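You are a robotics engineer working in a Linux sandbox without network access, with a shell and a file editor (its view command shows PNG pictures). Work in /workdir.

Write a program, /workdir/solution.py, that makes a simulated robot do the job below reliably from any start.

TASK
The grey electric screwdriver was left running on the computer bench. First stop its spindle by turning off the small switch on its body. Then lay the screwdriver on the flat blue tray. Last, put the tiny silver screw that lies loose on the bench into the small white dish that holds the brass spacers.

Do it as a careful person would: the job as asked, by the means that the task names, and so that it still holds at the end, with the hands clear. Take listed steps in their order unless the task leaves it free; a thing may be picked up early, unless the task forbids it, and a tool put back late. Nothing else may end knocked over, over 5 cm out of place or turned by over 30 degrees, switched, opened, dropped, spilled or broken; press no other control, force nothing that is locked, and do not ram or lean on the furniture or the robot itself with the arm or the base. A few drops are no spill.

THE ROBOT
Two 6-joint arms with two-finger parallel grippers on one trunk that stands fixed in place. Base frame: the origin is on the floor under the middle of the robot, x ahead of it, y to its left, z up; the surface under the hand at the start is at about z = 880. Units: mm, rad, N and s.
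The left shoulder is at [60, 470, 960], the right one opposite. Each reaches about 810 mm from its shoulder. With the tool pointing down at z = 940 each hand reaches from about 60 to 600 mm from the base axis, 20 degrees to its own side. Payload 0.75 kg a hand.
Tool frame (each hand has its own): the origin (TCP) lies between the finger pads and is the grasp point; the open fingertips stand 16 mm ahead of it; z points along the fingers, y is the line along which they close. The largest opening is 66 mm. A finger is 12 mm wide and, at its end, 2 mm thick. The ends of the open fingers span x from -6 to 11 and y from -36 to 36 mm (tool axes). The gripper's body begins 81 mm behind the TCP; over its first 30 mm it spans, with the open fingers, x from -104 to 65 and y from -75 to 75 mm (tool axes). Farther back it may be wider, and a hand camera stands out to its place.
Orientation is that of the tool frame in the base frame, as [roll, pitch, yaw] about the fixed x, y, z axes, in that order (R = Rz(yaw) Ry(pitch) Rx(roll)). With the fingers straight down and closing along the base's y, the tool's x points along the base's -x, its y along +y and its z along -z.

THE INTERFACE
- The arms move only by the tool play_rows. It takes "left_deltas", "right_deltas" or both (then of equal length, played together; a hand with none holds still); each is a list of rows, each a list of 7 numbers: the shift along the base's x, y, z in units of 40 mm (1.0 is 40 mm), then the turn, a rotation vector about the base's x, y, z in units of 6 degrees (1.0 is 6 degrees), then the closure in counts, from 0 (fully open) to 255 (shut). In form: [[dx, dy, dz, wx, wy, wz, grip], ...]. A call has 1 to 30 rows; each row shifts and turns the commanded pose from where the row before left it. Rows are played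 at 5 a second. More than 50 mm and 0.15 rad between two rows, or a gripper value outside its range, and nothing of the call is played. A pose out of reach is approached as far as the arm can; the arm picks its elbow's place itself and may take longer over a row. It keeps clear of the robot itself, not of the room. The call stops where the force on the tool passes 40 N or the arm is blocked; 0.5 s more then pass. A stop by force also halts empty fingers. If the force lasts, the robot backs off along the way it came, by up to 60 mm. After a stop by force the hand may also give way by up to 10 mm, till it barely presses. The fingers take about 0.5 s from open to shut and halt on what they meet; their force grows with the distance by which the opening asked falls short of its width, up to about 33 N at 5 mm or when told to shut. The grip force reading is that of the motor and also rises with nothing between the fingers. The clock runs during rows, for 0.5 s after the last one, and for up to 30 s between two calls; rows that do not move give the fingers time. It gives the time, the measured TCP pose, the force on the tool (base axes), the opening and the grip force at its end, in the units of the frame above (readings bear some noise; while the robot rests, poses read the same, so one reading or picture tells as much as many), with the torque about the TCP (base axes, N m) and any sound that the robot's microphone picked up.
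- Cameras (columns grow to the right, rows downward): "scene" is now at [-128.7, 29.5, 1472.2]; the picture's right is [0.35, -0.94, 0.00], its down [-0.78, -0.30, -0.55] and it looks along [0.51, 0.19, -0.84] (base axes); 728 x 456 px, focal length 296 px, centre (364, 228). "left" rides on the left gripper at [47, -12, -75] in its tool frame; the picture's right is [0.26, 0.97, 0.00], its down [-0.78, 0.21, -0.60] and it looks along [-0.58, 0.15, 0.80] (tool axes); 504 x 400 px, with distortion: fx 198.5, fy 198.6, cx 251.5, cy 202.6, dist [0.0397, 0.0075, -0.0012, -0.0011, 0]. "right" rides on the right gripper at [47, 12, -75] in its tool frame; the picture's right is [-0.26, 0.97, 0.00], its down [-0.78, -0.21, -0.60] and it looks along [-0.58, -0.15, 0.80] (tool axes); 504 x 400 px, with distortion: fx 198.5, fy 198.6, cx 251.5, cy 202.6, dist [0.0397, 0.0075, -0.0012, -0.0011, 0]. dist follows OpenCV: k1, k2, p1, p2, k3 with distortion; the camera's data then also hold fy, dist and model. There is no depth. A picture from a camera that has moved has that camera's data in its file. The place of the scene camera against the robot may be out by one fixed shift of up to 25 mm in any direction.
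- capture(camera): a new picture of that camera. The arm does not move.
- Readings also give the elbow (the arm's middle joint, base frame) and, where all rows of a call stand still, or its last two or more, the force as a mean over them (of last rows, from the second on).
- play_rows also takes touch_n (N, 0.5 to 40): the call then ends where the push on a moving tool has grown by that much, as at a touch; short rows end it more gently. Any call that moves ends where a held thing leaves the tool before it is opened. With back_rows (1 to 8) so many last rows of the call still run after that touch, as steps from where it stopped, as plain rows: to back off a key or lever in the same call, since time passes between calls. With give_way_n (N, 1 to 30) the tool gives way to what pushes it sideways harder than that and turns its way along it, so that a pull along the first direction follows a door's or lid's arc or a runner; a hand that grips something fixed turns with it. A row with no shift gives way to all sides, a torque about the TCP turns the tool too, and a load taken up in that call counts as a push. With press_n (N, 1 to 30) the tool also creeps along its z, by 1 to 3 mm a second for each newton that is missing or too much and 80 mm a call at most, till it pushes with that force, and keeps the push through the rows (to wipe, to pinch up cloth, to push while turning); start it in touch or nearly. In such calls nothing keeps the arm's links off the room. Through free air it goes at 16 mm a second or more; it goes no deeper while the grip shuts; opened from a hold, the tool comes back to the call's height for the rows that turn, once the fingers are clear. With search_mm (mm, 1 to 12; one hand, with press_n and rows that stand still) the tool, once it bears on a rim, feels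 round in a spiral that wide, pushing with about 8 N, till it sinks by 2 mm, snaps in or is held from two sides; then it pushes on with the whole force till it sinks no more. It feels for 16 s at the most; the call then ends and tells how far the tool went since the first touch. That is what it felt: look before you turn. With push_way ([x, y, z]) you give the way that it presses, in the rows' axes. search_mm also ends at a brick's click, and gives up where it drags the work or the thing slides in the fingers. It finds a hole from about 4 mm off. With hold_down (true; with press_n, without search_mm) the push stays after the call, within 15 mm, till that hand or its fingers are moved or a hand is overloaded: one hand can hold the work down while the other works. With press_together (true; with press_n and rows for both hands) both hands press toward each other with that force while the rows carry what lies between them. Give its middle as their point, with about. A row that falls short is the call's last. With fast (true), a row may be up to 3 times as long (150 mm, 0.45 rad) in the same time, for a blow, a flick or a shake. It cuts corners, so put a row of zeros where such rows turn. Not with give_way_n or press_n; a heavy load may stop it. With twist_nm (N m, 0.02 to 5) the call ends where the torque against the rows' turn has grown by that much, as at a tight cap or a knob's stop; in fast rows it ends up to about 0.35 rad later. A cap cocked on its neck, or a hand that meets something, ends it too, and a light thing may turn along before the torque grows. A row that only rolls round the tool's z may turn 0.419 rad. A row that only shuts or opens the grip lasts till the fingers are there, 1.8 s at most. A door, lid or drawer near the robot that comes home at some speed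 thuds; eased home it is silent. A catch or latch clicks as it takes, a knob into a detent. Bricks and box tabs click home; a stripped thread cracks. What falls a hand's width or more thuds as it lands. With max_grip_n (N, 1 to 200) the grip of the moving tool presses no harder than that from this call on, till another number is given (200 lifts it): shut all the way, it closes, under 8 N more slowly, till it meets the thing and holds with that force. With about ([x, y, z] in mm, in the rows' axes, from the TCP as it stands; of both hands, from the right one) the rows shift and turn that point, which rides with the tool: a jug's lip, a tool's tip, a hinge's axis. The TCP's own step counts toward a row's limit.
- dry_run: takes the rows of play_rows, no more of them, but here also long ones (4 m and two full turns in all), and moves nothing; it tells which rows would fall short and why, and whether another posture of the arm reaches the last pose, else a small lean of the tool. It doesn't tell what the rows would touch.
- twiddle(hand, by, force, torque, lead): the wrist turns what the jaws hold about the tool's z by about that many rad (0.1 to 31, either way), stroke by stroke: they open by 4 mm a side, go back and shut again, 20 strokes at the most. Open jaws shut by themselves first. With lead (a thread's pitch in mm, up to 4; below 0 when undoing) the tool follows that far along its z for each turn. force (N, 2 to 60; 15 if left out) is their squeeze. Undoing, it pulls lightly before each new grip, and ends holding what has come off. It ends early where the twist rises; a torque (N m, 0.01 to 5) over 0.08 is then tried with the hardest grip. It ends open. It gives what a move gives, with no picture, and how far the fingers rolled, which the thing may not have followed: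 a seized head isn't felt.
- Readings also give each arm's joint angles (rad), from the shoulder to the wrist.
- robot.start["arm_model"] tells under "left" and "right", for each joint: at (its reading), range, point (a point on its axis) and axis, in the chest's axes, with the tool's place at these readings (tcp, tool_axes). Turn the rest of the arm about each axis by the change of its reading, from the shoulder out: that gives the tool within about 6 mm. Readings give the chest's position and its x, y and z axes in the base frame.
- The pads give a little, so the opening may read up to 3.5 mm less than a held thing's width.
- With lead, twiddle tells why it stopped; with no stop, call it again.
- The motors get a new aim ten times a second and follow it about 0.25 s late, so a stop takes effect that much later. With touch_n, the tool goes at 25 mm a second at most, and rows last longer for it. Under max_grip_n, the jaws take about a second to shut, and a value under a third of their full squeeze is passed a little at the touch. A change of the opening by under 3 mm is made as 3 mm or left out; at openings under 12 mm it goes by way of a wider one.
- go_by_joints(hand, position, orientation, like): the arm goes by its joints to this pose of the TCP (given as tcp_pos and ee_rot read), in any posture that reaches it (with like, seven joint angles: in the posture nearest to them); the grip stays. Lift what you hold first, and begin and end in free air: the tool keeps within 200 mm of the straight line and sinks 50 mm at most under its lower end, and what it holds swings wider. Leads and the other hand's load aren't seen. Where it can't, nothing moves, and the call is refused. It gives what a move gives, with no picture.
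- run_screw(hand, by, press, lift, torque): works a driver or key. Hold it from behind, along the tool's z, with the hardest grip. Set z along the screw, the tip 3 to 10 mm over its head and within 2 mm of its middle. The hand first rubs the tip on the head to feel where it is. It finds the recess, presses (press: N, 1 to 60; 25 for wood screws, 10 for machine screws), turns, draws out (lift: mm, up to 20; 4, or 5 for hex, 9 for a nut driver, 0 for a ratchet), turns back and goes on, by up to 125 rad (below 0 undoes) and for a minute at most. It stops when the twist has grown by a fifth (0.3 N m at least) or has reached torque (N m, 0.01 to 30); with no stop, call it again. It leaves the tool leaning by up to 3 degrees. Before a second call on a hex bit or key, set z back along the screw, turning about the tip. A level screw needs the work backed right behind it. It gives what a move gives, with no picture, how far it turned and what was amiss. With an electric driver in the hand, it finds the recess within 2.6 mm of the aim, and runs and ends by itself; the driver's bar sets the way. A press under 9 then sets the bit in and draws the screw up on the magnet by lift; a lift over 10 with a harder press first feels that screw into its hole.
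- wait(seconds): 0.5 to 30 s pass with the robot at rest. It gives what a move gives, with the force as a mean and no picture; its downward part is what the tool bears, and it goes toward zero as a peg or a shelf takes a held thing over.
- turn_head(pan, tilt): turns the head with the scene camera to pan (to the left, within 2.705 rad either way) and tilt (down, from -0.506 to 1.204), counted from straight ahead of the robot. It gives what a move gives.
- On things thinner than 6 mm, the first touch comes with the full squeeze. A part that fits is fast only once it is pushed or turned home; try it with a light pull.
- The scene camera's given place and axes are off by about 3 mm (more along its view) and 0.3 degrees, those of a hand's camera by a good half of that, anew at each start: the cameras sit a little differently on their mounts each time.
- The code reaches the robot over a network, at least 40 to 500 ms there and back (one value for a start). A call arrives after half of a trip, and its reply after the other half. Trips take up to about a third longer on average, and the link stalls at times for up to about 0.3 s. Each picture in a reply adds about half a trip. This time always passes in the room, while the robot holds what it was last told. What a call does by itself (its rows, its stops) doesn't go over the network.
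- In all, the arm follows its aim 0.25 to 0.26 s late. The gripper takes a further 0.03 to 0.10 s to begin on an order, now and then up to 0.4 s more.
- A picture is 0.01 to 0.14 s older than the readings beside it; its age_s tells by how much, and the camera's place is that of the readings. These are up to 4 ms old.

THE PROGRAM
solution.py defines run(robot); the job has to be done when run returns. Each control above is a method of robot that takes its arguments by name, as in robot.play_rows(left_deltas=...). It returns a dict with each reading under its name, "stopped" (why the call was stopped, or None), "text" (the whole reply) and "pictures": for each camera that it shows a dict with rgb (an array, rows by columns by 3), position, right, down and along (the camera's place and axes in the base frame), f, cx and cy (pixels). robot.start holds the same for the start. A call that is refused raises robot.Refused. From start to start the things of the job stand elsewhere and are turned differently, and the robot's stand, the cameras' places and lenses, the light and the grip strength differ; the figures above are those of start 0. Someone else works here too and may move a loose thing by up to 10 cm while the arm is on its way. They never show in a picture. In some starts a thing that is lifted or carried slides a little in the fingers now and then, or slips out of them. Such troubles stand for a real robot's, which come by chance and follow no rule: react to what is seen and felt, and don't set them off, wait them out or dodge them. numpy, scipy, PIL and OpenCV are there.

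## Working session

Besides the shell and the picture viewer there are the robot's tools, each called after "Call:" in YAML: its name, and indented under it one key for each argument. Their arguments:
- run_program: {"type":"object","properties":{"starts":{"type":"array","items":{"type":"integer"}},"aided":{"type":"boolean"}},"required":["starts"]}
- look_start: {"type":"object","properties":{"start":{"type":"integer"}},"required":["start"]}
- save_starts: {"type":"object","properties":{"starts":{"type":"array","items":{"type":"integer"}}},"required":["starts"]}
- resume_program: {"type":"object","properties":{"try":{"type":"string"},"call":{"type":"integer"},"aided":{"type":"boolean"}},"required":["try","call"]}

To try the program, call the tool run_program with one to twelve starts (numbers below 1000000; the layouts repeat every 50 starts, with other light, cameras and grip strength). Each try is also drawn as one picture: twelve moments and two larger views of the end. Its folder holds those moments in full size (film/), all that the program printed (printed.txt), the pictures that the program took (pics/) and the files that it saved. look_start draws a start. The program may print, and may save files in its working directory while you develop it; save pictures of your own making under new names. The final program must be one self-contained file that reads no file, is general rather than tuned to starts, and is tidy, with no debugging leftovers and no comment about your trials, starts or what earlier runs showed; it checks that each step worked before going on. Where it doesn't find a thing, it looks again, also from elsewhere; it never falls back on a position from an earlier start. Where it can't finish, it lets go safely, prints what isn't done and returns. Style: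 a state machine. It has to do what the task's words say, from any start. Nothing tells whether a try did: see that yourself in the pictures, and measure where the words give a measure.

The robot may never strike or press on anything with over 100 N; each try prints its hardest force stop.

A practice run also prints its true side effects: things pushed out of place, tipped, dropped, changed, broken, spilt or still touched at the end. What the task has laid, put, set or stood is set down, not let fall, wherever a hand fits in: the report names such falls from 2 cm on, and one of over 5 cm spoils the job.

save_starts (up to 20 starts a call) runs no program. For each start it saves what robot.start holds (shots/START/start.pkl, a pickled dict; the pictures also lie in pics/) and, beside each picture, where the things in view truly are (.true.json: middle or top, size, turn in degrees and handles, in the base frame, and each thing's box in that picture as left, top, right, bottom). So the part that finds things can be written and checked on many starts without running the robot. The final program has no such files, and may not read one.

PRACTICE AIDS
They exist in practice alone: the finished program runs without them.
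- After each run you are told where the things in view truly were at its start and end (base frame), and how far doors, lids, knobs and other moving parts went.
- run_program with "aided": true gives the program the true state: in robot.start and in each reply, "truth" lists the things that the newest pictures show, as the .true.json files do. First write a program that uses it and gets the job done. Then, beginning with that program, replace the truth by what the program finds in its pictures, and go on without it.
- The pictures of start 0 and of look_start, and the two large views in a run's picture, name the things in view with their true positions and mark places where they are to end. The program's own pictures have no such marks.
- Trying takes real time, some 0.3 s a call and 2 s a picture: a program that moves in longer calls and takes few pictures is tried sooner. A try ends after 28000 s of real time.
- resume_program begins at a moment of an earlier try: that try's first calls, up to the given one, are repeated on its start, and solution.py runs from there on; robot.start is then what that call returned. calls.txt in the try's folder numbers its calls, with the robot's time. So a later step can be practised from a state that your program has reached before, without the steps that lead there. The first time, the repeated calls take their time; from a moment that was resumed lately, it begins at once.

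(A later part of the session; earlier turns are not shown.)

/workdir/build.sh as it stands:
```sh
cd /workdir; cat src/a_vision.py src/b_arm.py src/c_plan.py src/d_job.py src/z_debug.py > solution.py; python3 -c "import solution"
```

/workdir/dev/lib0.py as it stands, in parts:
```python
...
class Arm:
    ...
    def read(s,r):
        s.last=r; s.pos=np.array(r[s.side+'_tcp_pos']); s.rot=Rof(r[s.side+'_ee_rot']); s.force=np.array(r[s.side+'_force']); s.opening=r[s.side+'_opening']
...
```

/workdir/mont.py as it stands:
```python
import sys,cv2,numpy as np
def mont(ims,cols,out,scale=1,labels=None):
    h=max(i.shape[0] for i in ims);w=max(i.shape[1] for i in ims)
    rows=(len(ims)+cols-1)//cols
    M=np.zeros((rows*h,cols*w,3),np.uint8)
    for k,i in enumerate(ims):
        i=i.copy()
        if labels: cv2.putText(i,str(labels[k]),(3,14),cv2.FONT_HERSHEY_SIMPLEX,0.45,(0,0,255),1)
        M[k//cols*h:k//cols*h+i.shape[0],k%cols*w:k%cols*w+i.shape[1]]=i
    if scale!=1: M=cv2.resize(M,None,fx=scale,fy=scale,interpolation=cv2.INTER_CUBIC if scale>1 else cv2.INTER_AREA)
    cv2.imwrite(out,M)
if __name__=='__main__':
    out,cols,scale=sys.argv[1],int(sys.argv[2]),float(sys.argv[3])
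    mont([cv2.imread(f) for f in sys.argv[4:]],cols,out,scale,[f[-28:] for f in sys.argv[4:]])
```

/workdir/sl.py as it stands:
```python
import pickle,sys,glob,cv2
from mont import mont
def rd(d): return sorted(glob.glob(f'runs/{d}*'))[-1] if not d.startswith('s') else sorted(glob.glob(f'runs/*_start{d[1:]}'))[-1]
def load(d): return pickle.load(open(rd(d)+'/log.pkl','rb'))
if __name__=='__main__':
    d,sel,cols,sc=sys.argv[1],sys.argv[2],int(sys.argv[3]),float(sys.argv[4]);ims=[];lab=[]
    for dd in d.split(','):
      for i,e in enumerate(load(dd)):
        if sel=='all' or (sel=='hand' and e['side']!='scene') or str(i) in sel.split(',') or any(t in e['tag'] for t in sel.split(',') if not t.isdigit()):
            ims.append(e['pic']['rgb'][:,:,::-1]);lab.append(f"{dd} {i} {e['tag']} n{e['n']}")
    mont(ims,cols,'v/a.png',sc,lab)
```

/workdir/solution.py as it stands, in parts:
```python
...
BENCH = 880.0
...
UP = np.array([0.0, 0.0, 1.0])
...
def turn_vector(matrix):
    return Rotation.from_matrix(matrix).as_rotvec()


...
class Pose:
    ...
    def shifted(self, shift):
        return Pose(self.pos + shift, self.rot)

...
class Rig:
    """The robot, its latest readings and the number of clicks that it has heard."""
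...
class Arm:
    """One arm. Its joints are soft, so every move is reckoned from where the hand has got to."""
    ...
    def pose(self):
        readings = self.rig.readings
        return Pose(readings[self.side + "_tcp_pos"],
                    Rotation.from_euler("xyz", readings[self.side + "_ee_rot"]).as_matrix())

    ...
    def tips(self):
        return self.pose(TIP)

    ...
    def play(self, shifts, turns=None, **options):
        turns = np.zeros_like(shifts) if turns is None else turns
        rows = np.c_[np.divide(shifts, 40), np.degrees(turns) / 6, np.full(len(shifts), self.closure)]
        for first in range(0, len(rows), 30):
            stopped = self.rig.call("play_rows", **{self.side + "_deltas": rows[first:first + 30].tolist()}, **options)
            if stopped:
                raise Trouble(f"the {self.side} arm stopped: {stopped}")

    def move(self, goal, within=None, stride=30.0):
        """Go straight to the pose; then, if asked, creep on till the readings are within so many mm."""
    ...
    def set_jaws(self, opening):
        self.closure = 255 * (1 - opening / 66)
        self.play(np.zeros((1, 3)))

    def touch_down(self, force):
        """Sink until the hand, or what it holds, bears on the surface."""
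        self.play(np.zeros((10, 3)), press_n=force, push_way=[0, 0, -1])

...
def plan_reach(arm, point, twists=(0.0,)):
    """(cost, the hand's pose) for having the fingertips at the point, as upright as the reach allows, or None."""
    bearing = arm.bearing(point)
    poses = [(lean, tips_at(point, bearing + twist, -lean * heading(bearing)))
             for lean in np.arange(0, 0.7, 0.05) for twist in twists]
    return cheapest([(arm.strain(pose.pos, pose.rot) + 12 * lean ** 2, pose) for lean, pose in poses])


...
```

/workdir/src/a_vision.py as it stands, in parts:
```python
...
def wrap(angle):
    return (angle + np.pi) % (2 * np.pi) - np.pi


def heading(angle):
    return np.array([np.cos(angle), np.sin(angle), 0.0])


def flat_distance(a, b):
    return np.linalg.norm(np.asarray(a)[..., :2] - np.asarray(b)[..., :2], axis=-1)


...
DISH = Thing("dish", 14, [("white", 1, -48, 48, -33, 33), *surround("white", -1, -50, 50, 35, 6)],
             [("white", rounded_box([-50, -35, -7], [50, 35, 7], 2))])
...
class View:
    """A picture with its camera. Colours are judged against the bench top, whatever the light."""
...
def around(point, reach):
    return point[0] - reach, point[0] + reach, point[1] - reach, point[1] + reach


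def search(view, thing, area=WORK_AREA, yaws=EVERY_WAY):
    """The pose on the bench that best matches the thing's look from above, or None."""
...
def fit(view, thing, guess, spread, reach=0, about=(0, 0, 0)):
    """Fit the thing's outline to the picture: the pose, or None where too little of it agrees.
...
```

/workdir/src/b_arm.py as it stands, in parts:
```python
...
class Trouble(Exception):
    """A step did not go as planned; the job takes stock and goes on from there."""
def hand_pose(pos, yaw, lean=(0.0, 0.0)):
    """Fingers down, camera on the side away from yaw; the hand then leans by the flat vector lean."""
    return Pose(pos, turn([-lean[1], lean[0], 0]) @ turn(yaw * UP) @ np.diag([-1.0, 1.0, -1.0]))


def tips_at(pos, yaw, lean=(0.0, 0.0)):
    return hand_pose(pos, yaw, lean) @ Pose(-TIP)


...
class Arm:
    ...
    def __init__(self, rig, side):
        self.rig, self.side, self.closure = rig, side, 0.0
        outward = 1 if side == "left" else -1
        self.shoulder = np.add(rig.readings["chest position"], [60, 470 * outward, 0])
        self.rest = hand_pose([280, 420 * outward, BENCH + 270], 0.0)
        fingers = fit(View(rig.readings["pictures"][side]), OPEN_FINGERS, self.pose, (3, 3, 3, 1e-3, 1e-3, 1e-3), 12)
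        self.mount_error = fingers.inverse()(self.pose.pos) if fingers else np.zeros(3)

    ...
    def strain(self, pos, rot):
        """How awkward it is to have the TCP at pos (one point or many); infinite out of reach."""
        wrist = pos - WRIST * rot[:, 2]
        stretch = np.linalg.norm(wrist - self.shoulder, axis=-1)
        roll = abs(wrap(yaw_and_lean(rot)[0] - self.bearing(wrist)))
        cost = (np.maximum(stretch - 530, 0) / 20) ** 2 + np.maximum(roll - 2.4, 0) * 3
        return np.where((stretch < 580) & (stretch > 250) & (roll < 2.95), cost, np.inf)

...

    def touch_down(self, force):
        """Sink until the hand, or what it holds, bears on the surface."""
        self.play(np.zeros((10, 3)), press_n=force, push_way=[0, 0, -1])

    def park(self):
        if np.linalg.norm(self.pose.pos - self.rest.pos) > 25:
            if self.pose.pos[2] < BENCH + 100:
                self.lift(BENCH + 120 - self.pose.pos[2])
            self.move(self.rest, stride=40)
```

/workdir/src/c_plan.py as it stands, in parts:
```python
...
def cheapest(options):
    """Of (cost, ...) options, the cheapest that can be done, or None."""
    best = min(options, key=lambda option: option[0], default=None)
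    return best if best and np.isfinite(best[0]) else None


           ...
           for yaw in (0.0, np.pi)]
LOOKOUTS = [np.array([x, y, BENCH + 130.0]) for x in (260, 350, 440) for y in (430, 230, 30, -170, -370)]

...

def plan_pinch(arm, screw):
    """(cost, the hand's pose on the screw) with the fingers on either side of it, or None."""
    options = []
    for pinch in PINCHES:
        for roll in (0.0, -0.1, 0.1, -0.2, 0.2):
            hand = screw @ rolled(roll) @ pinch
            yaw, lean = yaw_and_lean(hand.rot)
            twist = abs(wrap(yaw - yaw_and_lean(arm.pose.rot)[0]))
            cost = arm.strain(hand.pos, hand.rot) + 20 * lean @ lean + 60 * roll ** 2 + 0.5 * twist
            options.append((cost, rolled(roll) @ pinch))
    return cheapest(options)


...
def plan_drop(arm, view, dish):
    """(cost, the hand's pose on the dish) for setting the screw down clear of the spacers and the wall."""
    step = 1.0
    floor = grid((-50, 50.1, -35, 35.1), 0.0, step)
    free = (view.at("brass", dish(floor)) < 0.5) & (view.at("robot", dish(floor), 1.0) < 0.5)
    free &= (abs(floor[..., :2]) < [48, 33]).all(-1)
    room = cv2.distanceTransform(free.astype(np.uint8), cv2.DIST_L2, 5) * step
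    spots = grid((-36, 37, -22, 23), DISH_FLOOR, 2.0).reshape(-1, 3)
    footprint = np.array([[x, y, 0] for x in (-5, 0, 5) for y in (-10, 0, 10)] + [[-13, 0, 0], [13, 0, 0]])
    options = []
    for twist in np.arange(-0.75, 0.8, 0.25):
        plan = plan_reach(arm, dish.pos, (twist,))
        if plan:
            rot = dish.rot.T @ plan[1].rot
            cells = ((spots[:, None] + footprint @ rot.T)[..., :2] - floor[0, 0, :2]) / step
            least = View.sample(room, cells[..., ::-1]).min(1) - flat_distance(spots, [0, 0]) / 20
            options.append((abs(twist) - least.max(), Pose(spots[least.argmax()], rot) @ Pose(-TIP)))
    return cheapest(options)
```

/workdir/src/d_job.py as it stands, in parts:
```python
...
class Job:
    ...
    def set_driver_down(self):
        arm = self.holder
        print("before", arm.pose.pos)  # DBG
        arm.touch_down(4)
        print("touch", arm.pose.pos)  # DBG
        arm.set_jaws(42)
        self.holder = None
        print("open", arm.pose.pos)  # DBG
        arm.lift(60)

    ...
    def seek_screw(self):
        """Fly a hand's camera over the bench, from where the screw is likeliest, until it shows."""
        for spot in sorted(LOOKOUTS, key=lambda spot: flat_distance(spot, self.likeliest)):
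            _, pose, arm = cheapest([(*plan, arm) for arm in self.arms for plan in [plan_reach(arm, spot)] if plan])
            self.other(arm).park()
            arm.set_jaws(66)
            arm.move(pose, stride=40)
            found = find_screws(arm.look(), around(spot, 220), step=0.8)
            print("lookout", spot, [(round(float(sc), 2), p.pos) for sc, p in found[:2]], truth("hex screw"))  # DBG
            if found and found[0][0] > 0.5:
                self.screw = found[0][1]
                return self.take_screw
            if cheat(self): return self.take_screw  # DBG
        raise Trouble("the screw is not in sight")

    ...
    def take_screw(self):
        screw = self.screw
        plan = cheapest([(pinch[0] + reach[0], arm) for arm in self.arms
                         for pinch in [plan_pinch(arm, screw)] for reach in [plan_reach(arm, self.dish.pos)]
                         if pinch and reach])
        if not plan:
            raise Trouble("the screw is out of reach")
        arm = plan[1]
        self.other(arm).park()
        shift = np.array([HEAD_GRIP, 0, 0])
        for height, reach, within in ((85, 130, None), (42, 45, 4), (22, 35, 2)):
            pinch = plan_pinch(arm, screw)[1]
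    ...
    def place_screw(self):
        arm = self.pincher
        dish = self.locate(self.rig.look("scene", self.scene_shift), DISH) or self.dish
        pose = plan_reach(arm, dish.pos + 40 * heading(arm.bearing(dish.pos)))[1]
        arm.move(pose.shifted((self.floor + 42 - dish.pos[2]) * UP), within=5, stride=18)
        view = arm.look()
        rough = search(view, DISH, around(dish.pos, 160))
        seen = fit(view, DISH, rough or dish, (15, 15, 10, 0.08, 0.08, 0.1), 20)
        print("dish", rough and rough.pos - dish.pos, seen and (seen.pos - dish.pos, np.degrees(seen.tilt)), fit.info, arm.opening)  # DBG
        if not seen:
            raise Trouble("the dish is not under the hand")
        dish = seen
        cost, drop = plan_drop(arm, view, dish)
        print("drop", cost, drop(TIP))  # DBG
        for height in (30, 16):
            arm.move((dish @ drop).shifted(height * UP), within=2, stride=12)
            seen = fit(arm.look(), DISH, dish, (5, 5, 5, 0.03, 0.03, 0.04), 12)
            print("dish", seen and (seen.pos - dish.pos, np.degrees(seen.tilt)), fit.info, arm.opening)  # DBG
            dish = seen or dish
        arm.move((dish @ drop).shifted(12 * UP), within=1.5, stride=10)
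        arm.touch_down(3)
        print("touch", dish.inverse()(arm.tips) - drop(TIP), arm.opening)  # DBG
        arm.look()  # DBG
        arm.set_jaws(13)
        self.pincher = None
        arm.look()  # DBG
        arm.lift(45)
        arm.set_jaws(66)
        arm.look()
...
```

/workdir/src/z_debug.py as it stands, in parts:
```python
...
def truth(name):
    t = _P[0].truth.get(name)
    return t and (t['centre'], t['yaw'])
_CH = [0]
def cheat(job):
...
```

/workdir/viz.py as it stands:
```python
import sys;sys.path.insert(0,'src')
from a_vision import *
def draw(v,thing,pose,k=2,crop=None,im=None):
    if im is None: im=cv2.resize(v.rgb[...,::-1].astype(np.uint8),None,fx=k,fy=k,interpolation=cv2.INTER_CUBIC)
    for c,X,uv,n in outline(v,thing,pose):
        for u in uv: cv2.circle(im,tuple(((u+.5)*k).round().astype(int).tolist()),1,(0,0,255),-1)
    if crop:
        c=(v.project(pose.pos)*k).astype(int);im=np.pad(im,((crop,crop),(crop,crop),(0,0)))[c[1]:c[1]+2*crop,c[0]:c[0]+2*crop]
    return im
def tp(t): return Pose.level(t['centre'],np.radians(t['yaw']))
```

Call:
run_program:
  starts: [1,3,15]
  aided: true

```text
start 1: the program ran to its end; ended at 40 s after 35 calls; force stops 0; side effects: none; picture: runs/011_start1/film.png
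truly, at the start (base frame, mm): electric screwdriver switch middle [359.0, 51.0, 912.0], turned to 28.0 degrees (shut -28.0, open 28.0); electric screwdriver middle [376.0, 111.0, 893.0], turned 77.0 degrees; repair tray middle [282.0, -156.0, 887.0], turned 84.0 degrees; hex screw middle [309.0, 273.0, 884.0], turned -61.0 degrees; parts dish middle [244.0, 152.0, 887.0], turned 143.0 degrees; laptop service hatch middle [390.0, -442.0, 912.0], turned to -0.0 degrees (shut 0.0, open 110.0); patch cable middle [330.0, 380.0, 883.0]; network plug middle [477.0, 320.0, 886.0], turned -90.0 degrees; laptop base middle [398.0, -480.0, 895.0], turned -90.0 degrees; network plug middle [477.0, 440.0, 886.0], turned -90.0 degrees; cable lug middle [550.0, 270.0, 887.0], turned 90.0 degrees; crimping press lever middle [621.0, 130.0, 1087.0], turned to -0.0 degrees (shut 0.0, open 50.0); cable tester power switch middle [634.0, 337.0, 923.0], turned to -28.0 degrees (shut -28.0, open 28.0); crimping press middle [618.0, 130.0, 945.0], turned -90.0 degrees; cable tester middle [668.0, 380.0, 904.0], turned -90.0 degrees; hard disk middle [375.0, 680.0, 965.0], turned -90.0 degrees
truly, at the end (base frame, mm): electric screwdriver middle [376.0, 111.0, 893.0], turned 77.0 degrees; repair tray middle [282.0, -156.0, 887.0], turned 84.0 degrees; parts dish middle [244.0, 152.0, 887.0], turned 143.0 degrees; brass board spacer middle [263.0, 129.0, 887.0], turned 150.0 degrees; brass board spacer middle [257.0, 158.0, 887.0], turned 173.0 degrees; brass board spacer middle [227.0, 146.0, 887.0], turned -164.0 degrees; laptop service hatch middle [390.0, -442.0, 912.0], turned to -0.0 degrees (shut 0.0, open 110.0); patch cable middle [330.0, 380.0, 883.0]; laptop base middle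 [398.0, -480.0, 895.0], turned -90.0 degrees; crimping press middle [618.0, 130.0, 945.0], turned -90.0 degrees; crimping press lever middle [621.0, 130.0, 1087.0], turned to -0.0 degrees (shut 0.0, open 50.0)
truly, parts that move: electric screwdriver switch turns from -28 (shut) to 28 (open) degrees: 28 at the start, 28 to 28 on the way, 28 at the end; laptop service hatch turns from 0 (shut) to 110 (open) degrees: -0 at the start, -0 to -0 on the way, -0 at the end; crimping press lever turns from 0 (shut) to 50 (open) degrees: -0 at the start, -0 to -0 on the way, -0 at the end; cable tester power switch turns from -28 (shut) to 28 (open) degrees: -28 at the start, -28 to -28 on the way, -28 at the end; air duster switch turns from -28 (shut) to 28 (open) degrees: -28 at the start, -28 to -28 on the way, -28 at the end
STATE survey 0.0
STATE seek_screw 4.0
lookout [ 350.   30. 1010.] [] ([309.0, 273.0, 884.0], -61.0)
lookout [ 440.   30. 1010.] [] ([309.0, 273.0, 884.0], -61.0)
lookout [ 350.  230. 1010.] [] ([309.0, 273.0, 884.0], -61.0)
CHEAT
STATE take_screw 15.6
   see [(0.68, array([-6.7, -2.1,  0. ]), 0), (0.24, array([  57.1, -124.7,    0. ]), 6)]
   see [(0.8, array([2.1, 1.9, 0. ]), 1)]
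gap 6.811359026369169 [-2. -2.  0.] 16
   see []
touch 885.9 [ 2.1  0.2 -0. ] [2.8, -0.4, 6.4]
   see []
pinch 0.0 [303.3 269.3 884.7]
lifted 0.0 ([309.0, 273.0, 884.0], -61.0)
   see [(0.58, array([-0.3,  0.9, -0. ]), -2)]
STATE place_screw 33.2
dish [ -4.9 -26.3   0. ] None (75, 204, 219) 0.0
the dish is not under the hand
STATE recover 39.9
calls 35 pics 12 clock 39.9

start 3: the program ran to its end; ended at 40 s after 41 calls; force stops 0; side effects: none; picture: runs/011_start3/film.png
truly, at the start (base frame, mm): electric screwdriver middle [445.0, 195.0, 893.0], turned -107.0 degrees; repair tray middle [331.0, -106.0, 887.0], turned -7.0 degrees; hex screw middle [236.0, 319.0, 884.0], turned 106.0 degrees; parts dish middle [244.0, 112.0, 887.0], turned -41.0 degrees; laptop service hatch middle [390.0, -392.0, 912.0], turned to -0.0 degrees (shut 0.0, open 110.0); laptop base middle [398.0, -430.0, 895.0], turned -90.0 degrees; patch cable middle [330.0, 430.0, 883.0]; network plug middle [477.0, 370.0, 886.0], turned -90.0 degrees; network plug middle [477.0, 490.0, 886.0], turned -90.0 degrees; cable lug middle [550.0, 320.0, 887.0], turned 90.0 degrees; crimping press lever middle [621.0, 180.0, 1087.0], turned to -0.0 degrees (shut 0.0, open 50.0); hard disk middle [300.0, 730.0, 965.0], turned -90.0 degrees; hard disk middle [375.0, 730.0, 965.0], turned -90.0 degrees; cable tester power switch middle [634.0, 387.0, 923.0], turned to -28.0 degrees (shut -28.0, open 28.0); audio lead middle [318.0, -814.0, 883.0]; disk rack middle [338.0, 730.0, 911.0], turned -90.0 degrees
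truly, at the end (base frame, mm): electric screwdriver middle [445.0, 195.0, 893.0], turned -107.0 degrees; repair tray middle [331.0, -106.0, 887.0], turned -7.0 degrees; parts dish middle [244.0, 112.0, 887.0], turned -41.0 degrees; brass board spacer middle [263.0, 87.0, 887.0], turned 35.0 degrees; brass board spacer middle [262.0, 117.0, 887.0], turned 12.0 degrees; brass board spacer middle [231.0, 107.0, 887.0], turned -11.0 degrees; laptop service hatch middle [390.0, -392.0, 912.0], turned to -0.0 degrees (shut 0.0, open 110.0); laptop base middle [398.0, -430.0, 895.0], turned -90.0 degrees; patch cable middle [330.0, 430.0, 883.0]; crimping press middle [618.0, 180.0, 945.0], turned -90.0 degrees; crimping press lever middle [621.0, 180.0, 1087.0], turned to -0.0 degrees (shut 0.0, open 50.0); air duster middle [668.0, -155.0, 964.0], turned -90.0 degrees
truly, parts that move: laptop service hatch turns from 0 (shut) to 110 (open) degrees: -0 at the start, -0 to -0 on the way, -0 at the end; crimping press lever turns from 0 (shut) to 50 (open) degrees: -0 at the start, -0 to -0 on the way, -0 at the end; cable tester power switch turns from -28 (shut) to 28 (open) degrees: -28 at the start, -28 to -28 on the way, -28 at the end; electric screwdriver switch turns from -28 (shut) to 28 (open) degrees: 28 at the start, 28 to 28 on the way, 28 at the end; air duster switch turns from -28 (shut) to 28 (open) degrees: -28 at the start, -28 to -28 on the way, -28 at the end
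STATE survey 0.0
STATE seek_screw 3.4
lookout [ 440.  230. 1010.] [] ([236.0, 319.0, 884.0], 106.0)
lookout [ 350.  230. 1010.] [] ([236.0, 319.0, 884.0], 106.0)
lookout [ 440.   30. 1010.] [] ([236.0, 319.0, 884.0], 106.0)
CHEAT
STATE take_screw 12.8
   see [(0.83, array([-3.9,  1.2,  0. ]), 1)]
   see [(0.74, array([1.5, 0.8, 0. ]), 0)]
gap 0.0 [4. 0. 0.] 24
   see [(0.83, array([1.2, 0.3, 0. ]), -1)]
touch 888.5 [-4.8 -0.8 -0. ] [0.4, -1.4, 9.9]
   see [(0.57, array([-0.3, -0.2, -0. ]), 1), (0.24, array([ 7.5, -5.2, -0. ]), -174)]
   see [(0.35, array([ 1.8, -1.4, -0. ]), -19)]
touch 891.1 [-2.3  0.4  0.1] [0.9, -1.4, 7.6]
   see []
pinch 0.0 [230.4 316.6 890.7]
lifted 0.0 ([236.0, 319.0, 884.0], 106.0)
   see [(0.76, array([-2.7,  3. , -0. ]), 19)]
STATE place_screw 34.5
dish [-3.2 -6.6  0. ] None (70, 122, 211) 0.0
the dish is not under the hand
STATE recover 39.8
calls 41 pics 14 clock 39.8

start 15: the program ran to its end; ended at 58 s after 56 calls; force stops 0; side effects: none; picture: runs/011_start15/film.png
truly, at the start (base frame, mm): electric screwdriver middle [356.0, 93.0, 893.0], turned 165.0 degrees; repair tray middle [290.0, -148.0, 887.0], turned -103.0 degrees; hex screw middle [324.0, 238.0, 884.0], turned 46.0 degrees; parts dish middle [263.0, 199.0, 887.0], turned 88.0 degrees; brass board spacer middle [276.0, 192.0, 887.0], turned 118.0 degrees; brass board spacer middle [255.0, 170.0, 887.0], turned 95.0 degrees; brass board spacer middle [271.0, 230.0, 887.0], turned 163.0 degrees; brass board spacer middle [248.0, 210.0, 887.0], turned 140.0 degrees; patch cable middle [330.0, 380.0, 883.0]; crimping press lever middle [621.0, 130.0, 1087.0], turned to -0.0 degrees (shut 0.0, open 50.0); network plug middle [477.0, 320.0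, 886.0], turned -90.0 degrees; cable lug middle [550.0, 270.0, 887.0], turned 90.0 degrees; air duster switch middle [664.0, -155.0, 1055.0], turned to -28.0 degrees (shut -28.0, open 28.0); network plug middle [477.0, 440.0, 886.0], turned -90.0 degrees; crimping press middle [618.0, 130.0, 945.0], turned -90.0 degrees; cable tester power switch middle [634.0, 337.0, 923.0], turned to -28.0 degrees (shut -28.0, open 28.0)
truly, at the end (base frame, mm): electric screwdriver switch middle [415.0, 74.0, 912.0], turned to 28.0 degrees (shut -28.0, open 28.0); electric screwdriver middle [356.0, 93.0, 893.0], turned 165.0 degrees; repair tray middle [290.0, -148.0, 887.0], turned -103.0 degrees; hex screw middle [280.0, 163.0, 887.0], turned 37.0 degrees; parts dish middle [263.0, 199.0, 887.0], turned 88.0 degrees; laptop service hatch middle [390.0, -442.0, 912.0], turned to -0.0 degrees (shut 0.0, open 110.0); patch cable middle [330.0, 380.0, 883.0]; laptop base middle [398.0, -480.0, 895.0], turned -90.0 degrees; hard disk middle [300.0, 680.0, 965.0], turned -90.0 degrees; brass board spacer middle [271.0, 230.0, 887.0], turned 164.0 degrees; network plug middle [477.0, 440.0, 886.0], turned -90.0 degrees; hard disk middle [375.0, 680.0, 965.0], turned -90.0 degrees; brass board spacer middle [248.0, 210.0, 887.0], turned 141.0 degrees; network plug middle [477.0, 320.0, 886.0], turned -90.0 degrees; brass board spacer middle [276.0, 192.0, 887.0], turned 118.0 degrees; brass board spacer middle [255.0, 170.0, 887.0], turned 95.0 degrees
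truly, parts that move: crimping press lever turns from 0 (shut) to 50 (open) degrees: -0 at the start, -0 to -0 on the way, -0 at the end; air duster switch turns from -28 (shut) to 28 (open) degrees: -28 at the start, -28 to -28 on the way, -28 at the end; cable tester power switch turns from -28 (shut) to 28 (open) degrees: -28 at the start, -28 to -28 on the way, -28 at the end; laptop service hatch turns from 0 (shut) to 110 (open) degrees: -0 at the start, -0 to -0 on the way, -0 at the end; electric screwdriver switch turns from -28 (shut) to 28 (open) degrees: 28 at the start, 28 to 28 on the way, 28 at the end
STATE survey 0.0
STATE seek_screw 5.9
lookout [ 350.   30. 1010.] [] ([324.0, 238.0, 884.0], 46.0)
lookout [ 440.   30. 1010.] [] ([324.0, 238.0, 884.0], 46.0)
lookout [ 260.   30. 1010.] [] ([324.0, 238.0, 884.0], 46.0)
CHEAT
STATE take_screw 16.4
   see [(0.74, array([-1.6,  3.9,  0. ]), 2)]
   see [(0.78, array([ 1.9, -0.8,  0. ]), -2)]
gap 0.9538950715421303 [4. 0. 0.] 24
   see [(0.67, array([ 0.3, -0.2,  0. ]), -6)]
touch 884.0 [-0.8 -0.  -0. ] [1.1, -1.1, 6.7]
   see [(0.33, array([-0.9,  1.5, -0. ]), 4), (0.23, array([ 8.8,  5.1, -0. ]), 18)]
pinch 6.7 [320.9 244.1 882.8]
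lifted 6.7 ([325.0, 238.0, 884.0], 41.0)
   see []
STATE place_screw 30.8
dish [ 6.7 11.6  0. ] (array([ 1.2, 14.9,  2.3]), 1.840728620851917) (128, 140, 300) 6.7
drop -5.6386303416229495 [-28. -14.  -3.]
dish (array([0.7, 0.1, 0.1]), 1.651380351763854) (154, 179, 234) 6.7
dish (array([ 0.1, -0.2, -0.5]), 1.569460725825047) (160, 186, 267) 6.7
touch [-0.7 -1.2  3.8] 6.7
calls 56 pics 17 clock 58.0
```

```bash
cd /workdir && python3 sl.py 011_start1 hand 4 0.75; python3 - <<'EOF'
import sys;sys.path.insert(0,'/workdir')
import pickle,cv2
from mont import mont
ims=[];lab=[]
for d in ('011_start1','011_start3'):
    for i,e in enumerate(pickle.load(open(f'/workdir/runs/{d}/log.pkl','rb'))):
        if e['side']!='scene': ims.append(e['pic']['rgb'][:300,:,::-1]);lab.append(f"{d} {i} {e['tag']}")
mont(ims,5,'/workdir/v/a.png',0.75,lab)
EOF
```

```text
(no output)
```

View /workdir/v/a.png

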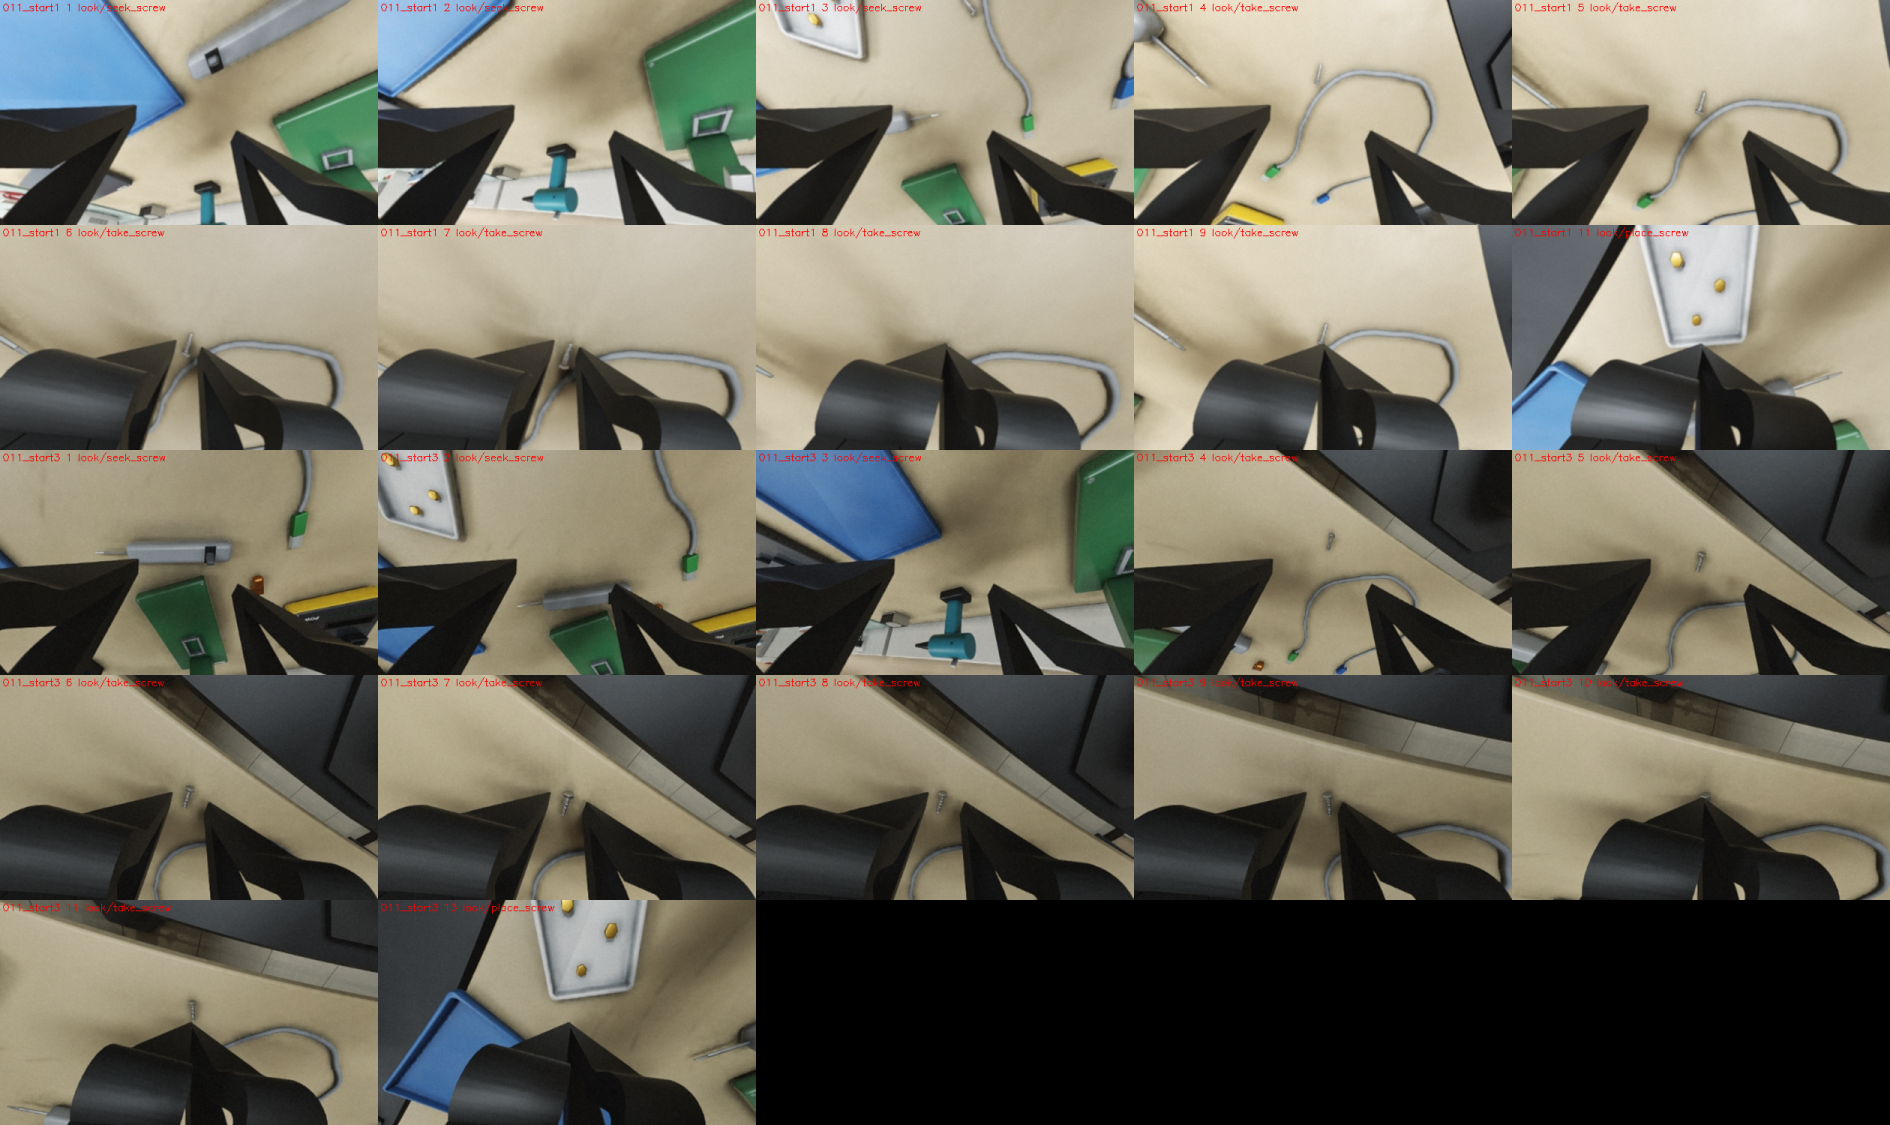

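```bash
cd /workdir && sh build.sh && cat >> solution.py <<'EOF'

def run(robot):
    rig = Rig(robot); arm = Arm(rig, 'left')
    arm.set_jaws(20)
    for xy in ((236, 290), (440, 290), (330, 70)):
        p = np.array([*xy, BENCH + 25.0]); pose = plan_reach(arm, p)[1]
        arm.move(pose.shifted(50 * UP)); arm.move(pose, within=2)
        o = []; t0 = arm.tips
        try:
            for k in range(16):
                arm.play([[0, 0, -3]]); o.append('%.1f/%.0f' % (arm.tips[2] - BENCH, rig.readings['left_force'][2]))
        except Trouble as e: o.append('STOP')
        print(xy, 'from %.1f' % (t0[2] - BENCH), ' '.join(o), 'drift', (arm.tips - t0)[:2])
        for f in (4, 8, 12):
            arm.move(pose.shifted(30 * UP)); arm.move(pose, within=2); t0 = arm.tips; o = []
            for k in range(3):
                arm.touch_down(f); o.append('%.1f/%.0f' % (arm.tips[2] - BENCH, rig.readings['left_force'][2]))
            print('  press', f, ' '.join(o), 'drift', (arm.tips - t0)[:2], np.degrees(turn_vector(arm.pose.rot @ pose.rot.T)))
        arm.move(pose.shifted(60 * UP))
    print(rig.readings['text'])
EOF
```

```text
(no output)
```

Call:
run_program:
  starts: [3]
  aided: true

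```text
start 3: the program crashed; ended at 39 s after 30 calls; force stops 2, the hardest at 47 N; side effects: none; picture: runs/012_start3/film.png
truly, at the start (base frame, mm): electric screwdriver middle [445.0, 195.0, 893.0], turned -107.0 degrees; repair tray middle [331.0, -106.0, 887.0], turned -7.0 degrees; hex screw middle [236.0, 319.0, 884.0], turned 106.0 degrees; parts dish middle [244.0, 112.0, 887.0], turned -41.0 degrees; laptop service hatch middle [390.0, -392.0, 912.0], turned to -0.0 degrees (shut 0.0, open 110.0); laptop base middle [398.0, -430.0, 895.0], turned -90.0 degrees; patch cable middle [330.0, 430.0, 883.0]; network plug middle [477.0, 370.0, 886.0], turned -90.0 degrees; network plug middle [477.0, 490.0, 886.0], turned -90.0 degrees; cable lug middle [550.0, 320.0, 887.0], turned 90.0 degrees; crimping press lever middle [621.0, 180.0, 1087.0], turned to -0.0 degrees (shut 0.0, open 50.0); hard disk middle [300.0, 730.0, 965.0], turned -90.0 degrees; hard disk middle [375.0, 730.0, 965.0], turned -90.0 degrees; cable tester power switch middle [634.0, 387.0, 923.0], turned to -28.0 degrees (shut -28.0, open 28.0); audio lead middle [318.0, -814.0, 883.0]; disk rack middle [338.0, 730.0, 911.0], turned -90.0 degrees
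truly, at the end (base frame, mm): electric screwdriver middle [445.0, 195.0, 893.0], turned -107.0 degrees; repair tray middle [331.0, -106.0, 887.0], turned -7.0 degrees; hex screw middle [236.0, 319.0, 884.0], turned 106.0 degrees; parts dish middle [244.0, 112.0, 887.0], turned -41.0 degrees; patch cable middle [330.0, 430.0, 883.0]; network plug middle [477.0, 370.0, 886.0], turned -90.0 degrees; laptop service hatch middle [390.0, -392.0, 912.0], turned to -0.0 degrees (shut 0.0, open 110.0); laptop base middle [398.0, -430.0, 895.0], turned -90.0 degrees; cable lug middle [550.0, 320.0, 887.0], turned 90.0 degrees; network plug middle [477.0, 490.0, 886.0], turned -90.0 degrees; cable tester power switch middle [634.0, 387.0, 923.0], turned to -28.0 degrees (shut -28.0, open 28.0); crimping press middle [618.0, 180.0, 945.0], turned -90.0 degrees; crimping press lever middle [621.0, 180.0, 1087.0], turned to -0.0 degrees (shut 0.0, open 50.0); audio lead middle [318.0, -814.0, 883.0]
truly, parts that move: laptop service hatch turns from 0 (shut) to 110 (open) degrees: -0 at the start, -0 to -0 on the way, -0 at the end; crimping press lever turns from 0 (shut) to 50 (open) degrees: -0 at the start, -0 to -0 on the way, -0 at the end; cable tester power switch turns from -28 (shut) to 28 (open) degrees: -28 at the start, -28 to -28 on the way, -28 at the end
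(236, 290) from 24.6 21.3/8 18.1/8 15.2/8 12.3/8 9.4/8 6.0/8 2.8/8 -0.1/8 -0.4/23 -0.5/34 STOP drift [ 0.6 -0.5]
  press 4 12.2/8 -0.3/11 -0.3/10 drift [-0.1  0.2] [-1.4 -1.3  0.2]
  press 8 -0.3/31 -0.2/9 -0.3/22 drift [-0.1  0.3] [-1.4 -1.4 -0. ]
Traceback (most recent call last):
  File "solution.py", line 1021, in run
    arm.touch_down(f); o.append('%.1f/%.0f' % (arm.tips[2] - BENCH, rig.readings['left_force'][2]))
    ~~~~~~~~~~~~~~^^^
  File "solution.py", line 471, in touch_down
    self.play(np.zeros((10, 3)), press_n=force, push_way=[0, 0, -1])
    ~~~~~~~~~^^^^^^^^^^^^^^^^^^^^^^^^^^^^^^^^^^^^^^^^^^^^^^^^^^^^^^^
  File "solution.py", line 440, in play
    raise Trouble(f"the {self.side} arm stopped: {stopped}")
<run_path>.Trouble: the left arm stopped: stopped in row 10 (left hand): the force on the tool passed its limit at 43 N (the readings are from after the stop); the commanded pose is now the measured one
```

```bash
cd /workdir && cat > t_dish.py <<'EOF'
from viz import *
from sl import load
from mont import mont
np.set_printoptions(precision=1,suppress=True,linewidth=200)
ims=[]
for d in sys.argv[1].split(','):
    L=load(d)
    for i,e in enumerate(L):
        if e['side']=='scene' or 'place' not in e['tag']: continue
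        t=[t for t in e['truth'] if t['name']=='parts dish']
        if not t: continue
        v=View(e['pic']);g=tp(t[0]);r=search(v,DISH,around(g.pos,100))
        f=fit(v,DISH,g,(15,15,10,.08,.08,.1),20)
        print(d,i,r and (r.pos-g.pos,round(np.degrees(wrap(2*(r.yaw-g.yaw))/2))),f and (f.pos-g.pos,round(np.degrees(f.tilt),1)),fit.info)
        ims+=[draw(v,DISH,f or g,1)[:220,60:460],cv2.cvtColor((v.colour['white']*255).astype(np.uint8),cv2.COLOR_GRAY2BGR)[:220,60:460]]
mont(ims,4,'v/a.png',1)
EOF
python3 t_dish.py 011_start1,011_start3,011_start15
```

```text
011_start1 11 (array([ 4. , -2.6,  0. ]), -3) (array([-1.3,  0.9,  0.7]), np.float64(1.4)) (np.int64(129), np.int64(140), 303)
011_start1 12 (array([4., 4., 0.]), 2) (array([0. , 1.3, 0.6]), np.float64(1.6)) (np.int64(154), np.int64(179), 234)
011_start1 13 (array([4., 4., 0.]), 2) (array([0.2, 1.1, 0.2]), np.float64(1.5)) (np.int64(160), np.int64(186), 267)
011_start1 14 (array([2.3, 0.7, 0. ]), -8) (array([ 0.5,  0.8, -0.1]), np.float64(1.8)) (np.int64(163), np.int64(196), 317)
011_start1 15 (array([2.3, 4. , 0. ]), -3) (array([ 0.4,  0.8, -0.1]), np.float64(1.8)) (np.int64(166), np.int64(194), 317)
011_start1 16 (array([4. , 0.7, 0. ]), 2) (array([-0.2,  1.2,  0.6]), np.float64(1.5)) (np.int64(174), np.int64(184), 230)
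011_start3 13 (array([  8.9, -22.4,   0. ]), -84) (array([-1. ,  1.3,  5.2]), np.float64(2.4)) (np.int64(102), np.int64(117), 321)
011_start15 11 (array([ 4. , -2.6,  0. ]), -3) (array([-1.3,  0.9,  0.7]), np.float64(1.4)) (np.int64(129), np.int64(140), 303)
011_start15 12 (array([4., 4., 0.]), 2) (array([0. , 1.3, 0.6]), np.float64(1.6)) (np.int64(154), np.int64(179), 234)
011_start15 13 (array([4., 4., 0.]), 2) (array([0.2, 1.1, 0.2]), np.float64(1.5)) (np.int64(160), np.int64(186), 267)
011_start15 14 (array([2.3, 0.7, 0. ]), -8) (array([ 0.5,  0.8, -0.1]), np.float64(1.8)) (np.int64(163), np.int64(196), 317)
011_start15 15 (array([2.3, 4. , 0. ]), -3) (array([ 0.4,  0.8, -0.1]), np.float64(1.8)) (np.int64(166), np.int64(194), 317)
011_start15 16 (array([4. , 0.7, 0. ]), 2) (array([-0.2,  1.2,  0.6]), np.float64(1.5)) (np.int64(174), np.int64(184), 230)
```

View /workdir/v/a.png

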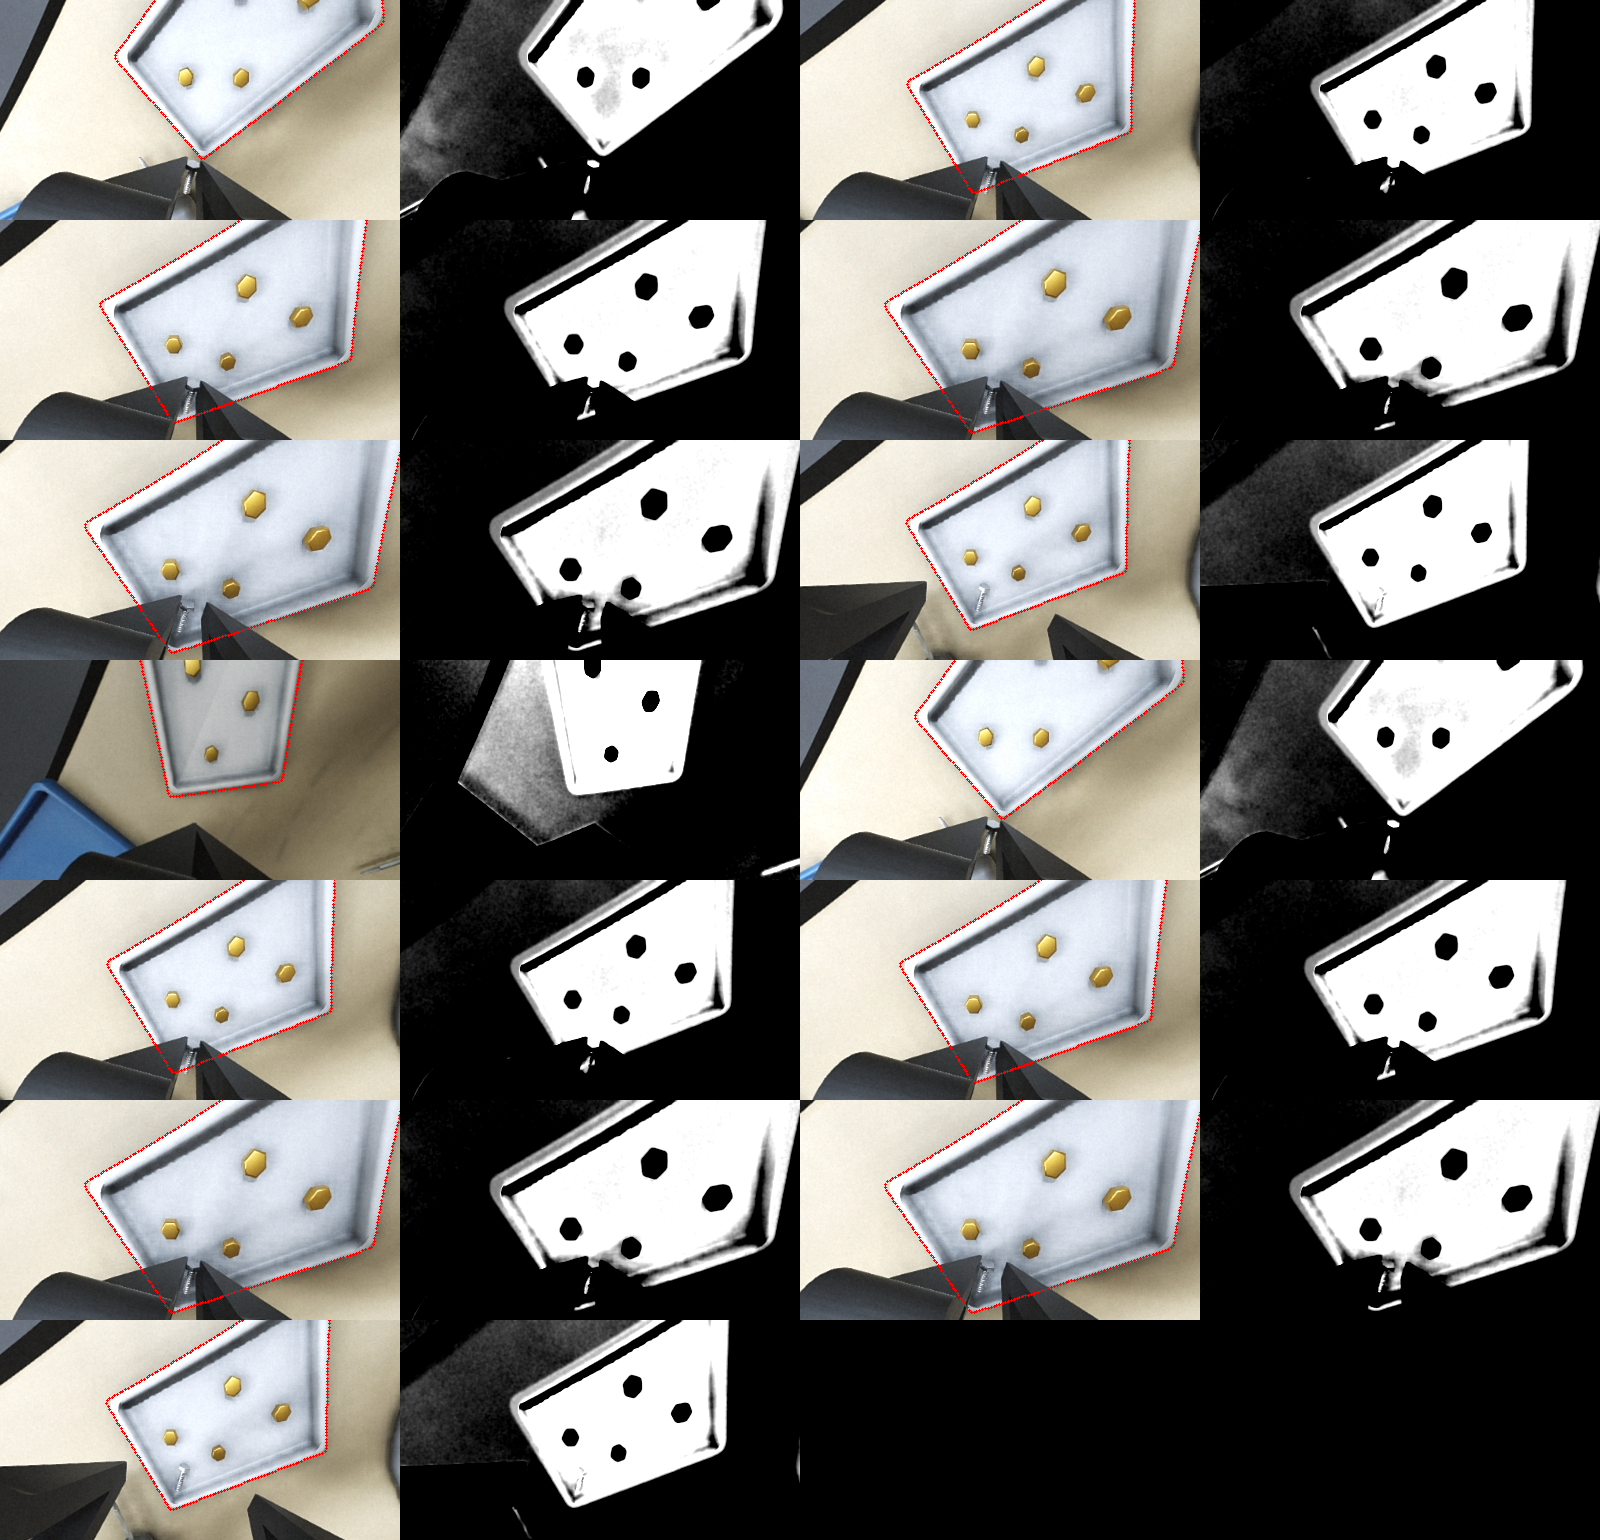

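```bash
cd /workdir && python3 - <<'EOF'
p='src/b_arm.py';s=open(p).read()
a=s.index('    def touch_down');b=s.index('    def park')
s=s[:a]+'''    def touch_down(self):
        """Sink in small steps until the hand stops following: it, or what it holds, bears on the surface."""
        bearing = 25.0
        for _ in range(45):
            height = self.pose.pos[2]
            self.play([-2 * UP])
            push = self.rig.readings[self.side + "_force"][2]
            TD.append("%.1f/%.0f" % (self.tips[2] - BENCH, push))  # DBG
            if height - self.pose.pos[2] > 1.2:
                bearing = min(push + 5, 25.0)
            elif push > bearing:
                print("   down", " ".join(TD[-7:])); TD.clear()  # DBG
                return
        raise Trouble(f"the {self.side} hand found no surface")

'''+s[b:]
s=s.replace('''        outward = 1 if side == "left" else -1
        self.shoulder = np.add(rig.readings["chest position"], [60, 470 * outward, 0])
        self.rest = hand_pose([280, 420 * outward, BENCH + 270], 0.0)
''','''        outward = 1 if side == "left" else -1
        self.shoulder = np.add(rig.readings["chest position"], [60, 470 * outward, 0])
        self.rest = hand_pose([280, 420 * outward, BENCH + 270], 0.0)
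        self.square_yaw = -0.26 * outward           # the hand's picture then lies square to the bench
''')
open(p,'w').write(s)

p='src/c_plan.py';s=open(p).read()
a=s.index('LOOKOUTS =');b=s.index('def plan_pinch')
s=s[:a]+'''LOOKOUTS = [np.array([x, y, BENCH + 115.0]) for y in (240, 420, 60, -120, -300) for x in (245, 335, 425)]


def plan_reach(arm, point, yaw):
    """(cost, the hand's pose) for having the fingertips at the point, as upright as the reach allows, or None."""
    poses = [(lean, tips_at(point, yaw, -lean * heading(arm.bearing(point)))) for lean in np.arange(0, 0.7, 0.05)]
    return cheapest([(arm.strain(pose.pos, pose.rot) + 12 * lean ** 2, pose) for lean, pose in poses])


'''+s[b:]
s=s.replace('plan_reach(arm, dish.pos, (twist,))','plan_reach(arm, dish.pos, arm.bearing(dish.pos) + twist)')
open(p,'w').write(s)

p='src/d_job.py';s=open(p).read()
s=s.replace('for spot in sorted(LOOKOUTS, key=lambda spot: flat_distance(spot, self.likeliest)):','for spot in LOOKOUTS:')
s=s.replace('for plan in [plan_reach(arm, spot)] if plan])','for plan in [plan_reach(arm, spot, arm.square_yaw)] if plan])')
s=s.replace('plan_reach(arm, self.dish.pos)]','plan_reach(arm, self.dish.pos, 0.0)]')
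s=s.replace('arm.touch_down(4)','arm.touch_down()').replace('arm.touch_down(3)','arm.touch_down()')
s=s.replace('''        pose = plan_reach(arm, dish.pos + 40 * heading(arm.bearing(dish.pos)))[1]
''','''        bearing = arm.bearing(dish.pos)
        pose = plan_reach(arm, dish.pos + 25 * heading(bearing), bearing)[1]
''')
s=s.replace('''        rough = search(view, DISH, around(dish.pos, 160))
        seen = fit(view, DISH, rough or dish, (15, 15, 10, 0.08, 0.08, 0.1), 20)
        print("dish", rough and rough.pos - dish.pos, seen and''','''        seen = fit(view, DISH, dish, (15, 15, 10, 0.08, 0.08, 0.1), 60)
        print("dish", seen and''')
s=s.replace('''            if found and found[0][0] > 0.5:
                self.screw = found[0][1]
                return self.take_screw
''','''            if found and found[0][0] > 0.5:
                self.screw = found[0][1]
''')
s=s.replace('''[(round(float(sc), 2), p.pos) for sc, p in found[:2]], truth("hex screw"))''','''[(round(float(sc), 2), p.pos) for sc, p in found[:2]])''')
open(p,'w').write(s)
p='src/z_debug.py';s=open(p).read()
s=s.replace('_CH = [0]','_CH = [0]; TD = []')
open(p,'w').write(s)
s=open('sl.py').read()
s=s.replace("sorted(glob.glob(f'runs/{d}*'))[-1] if","sorted(glob.glob(f'runs/{d}') or glob.glob(f'runs/{d}*'))[-1] if")
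open('sl.py','w').write(s)
EOF
sh build.sh && python3 -c "import solution"
```

```text
(no output)
```

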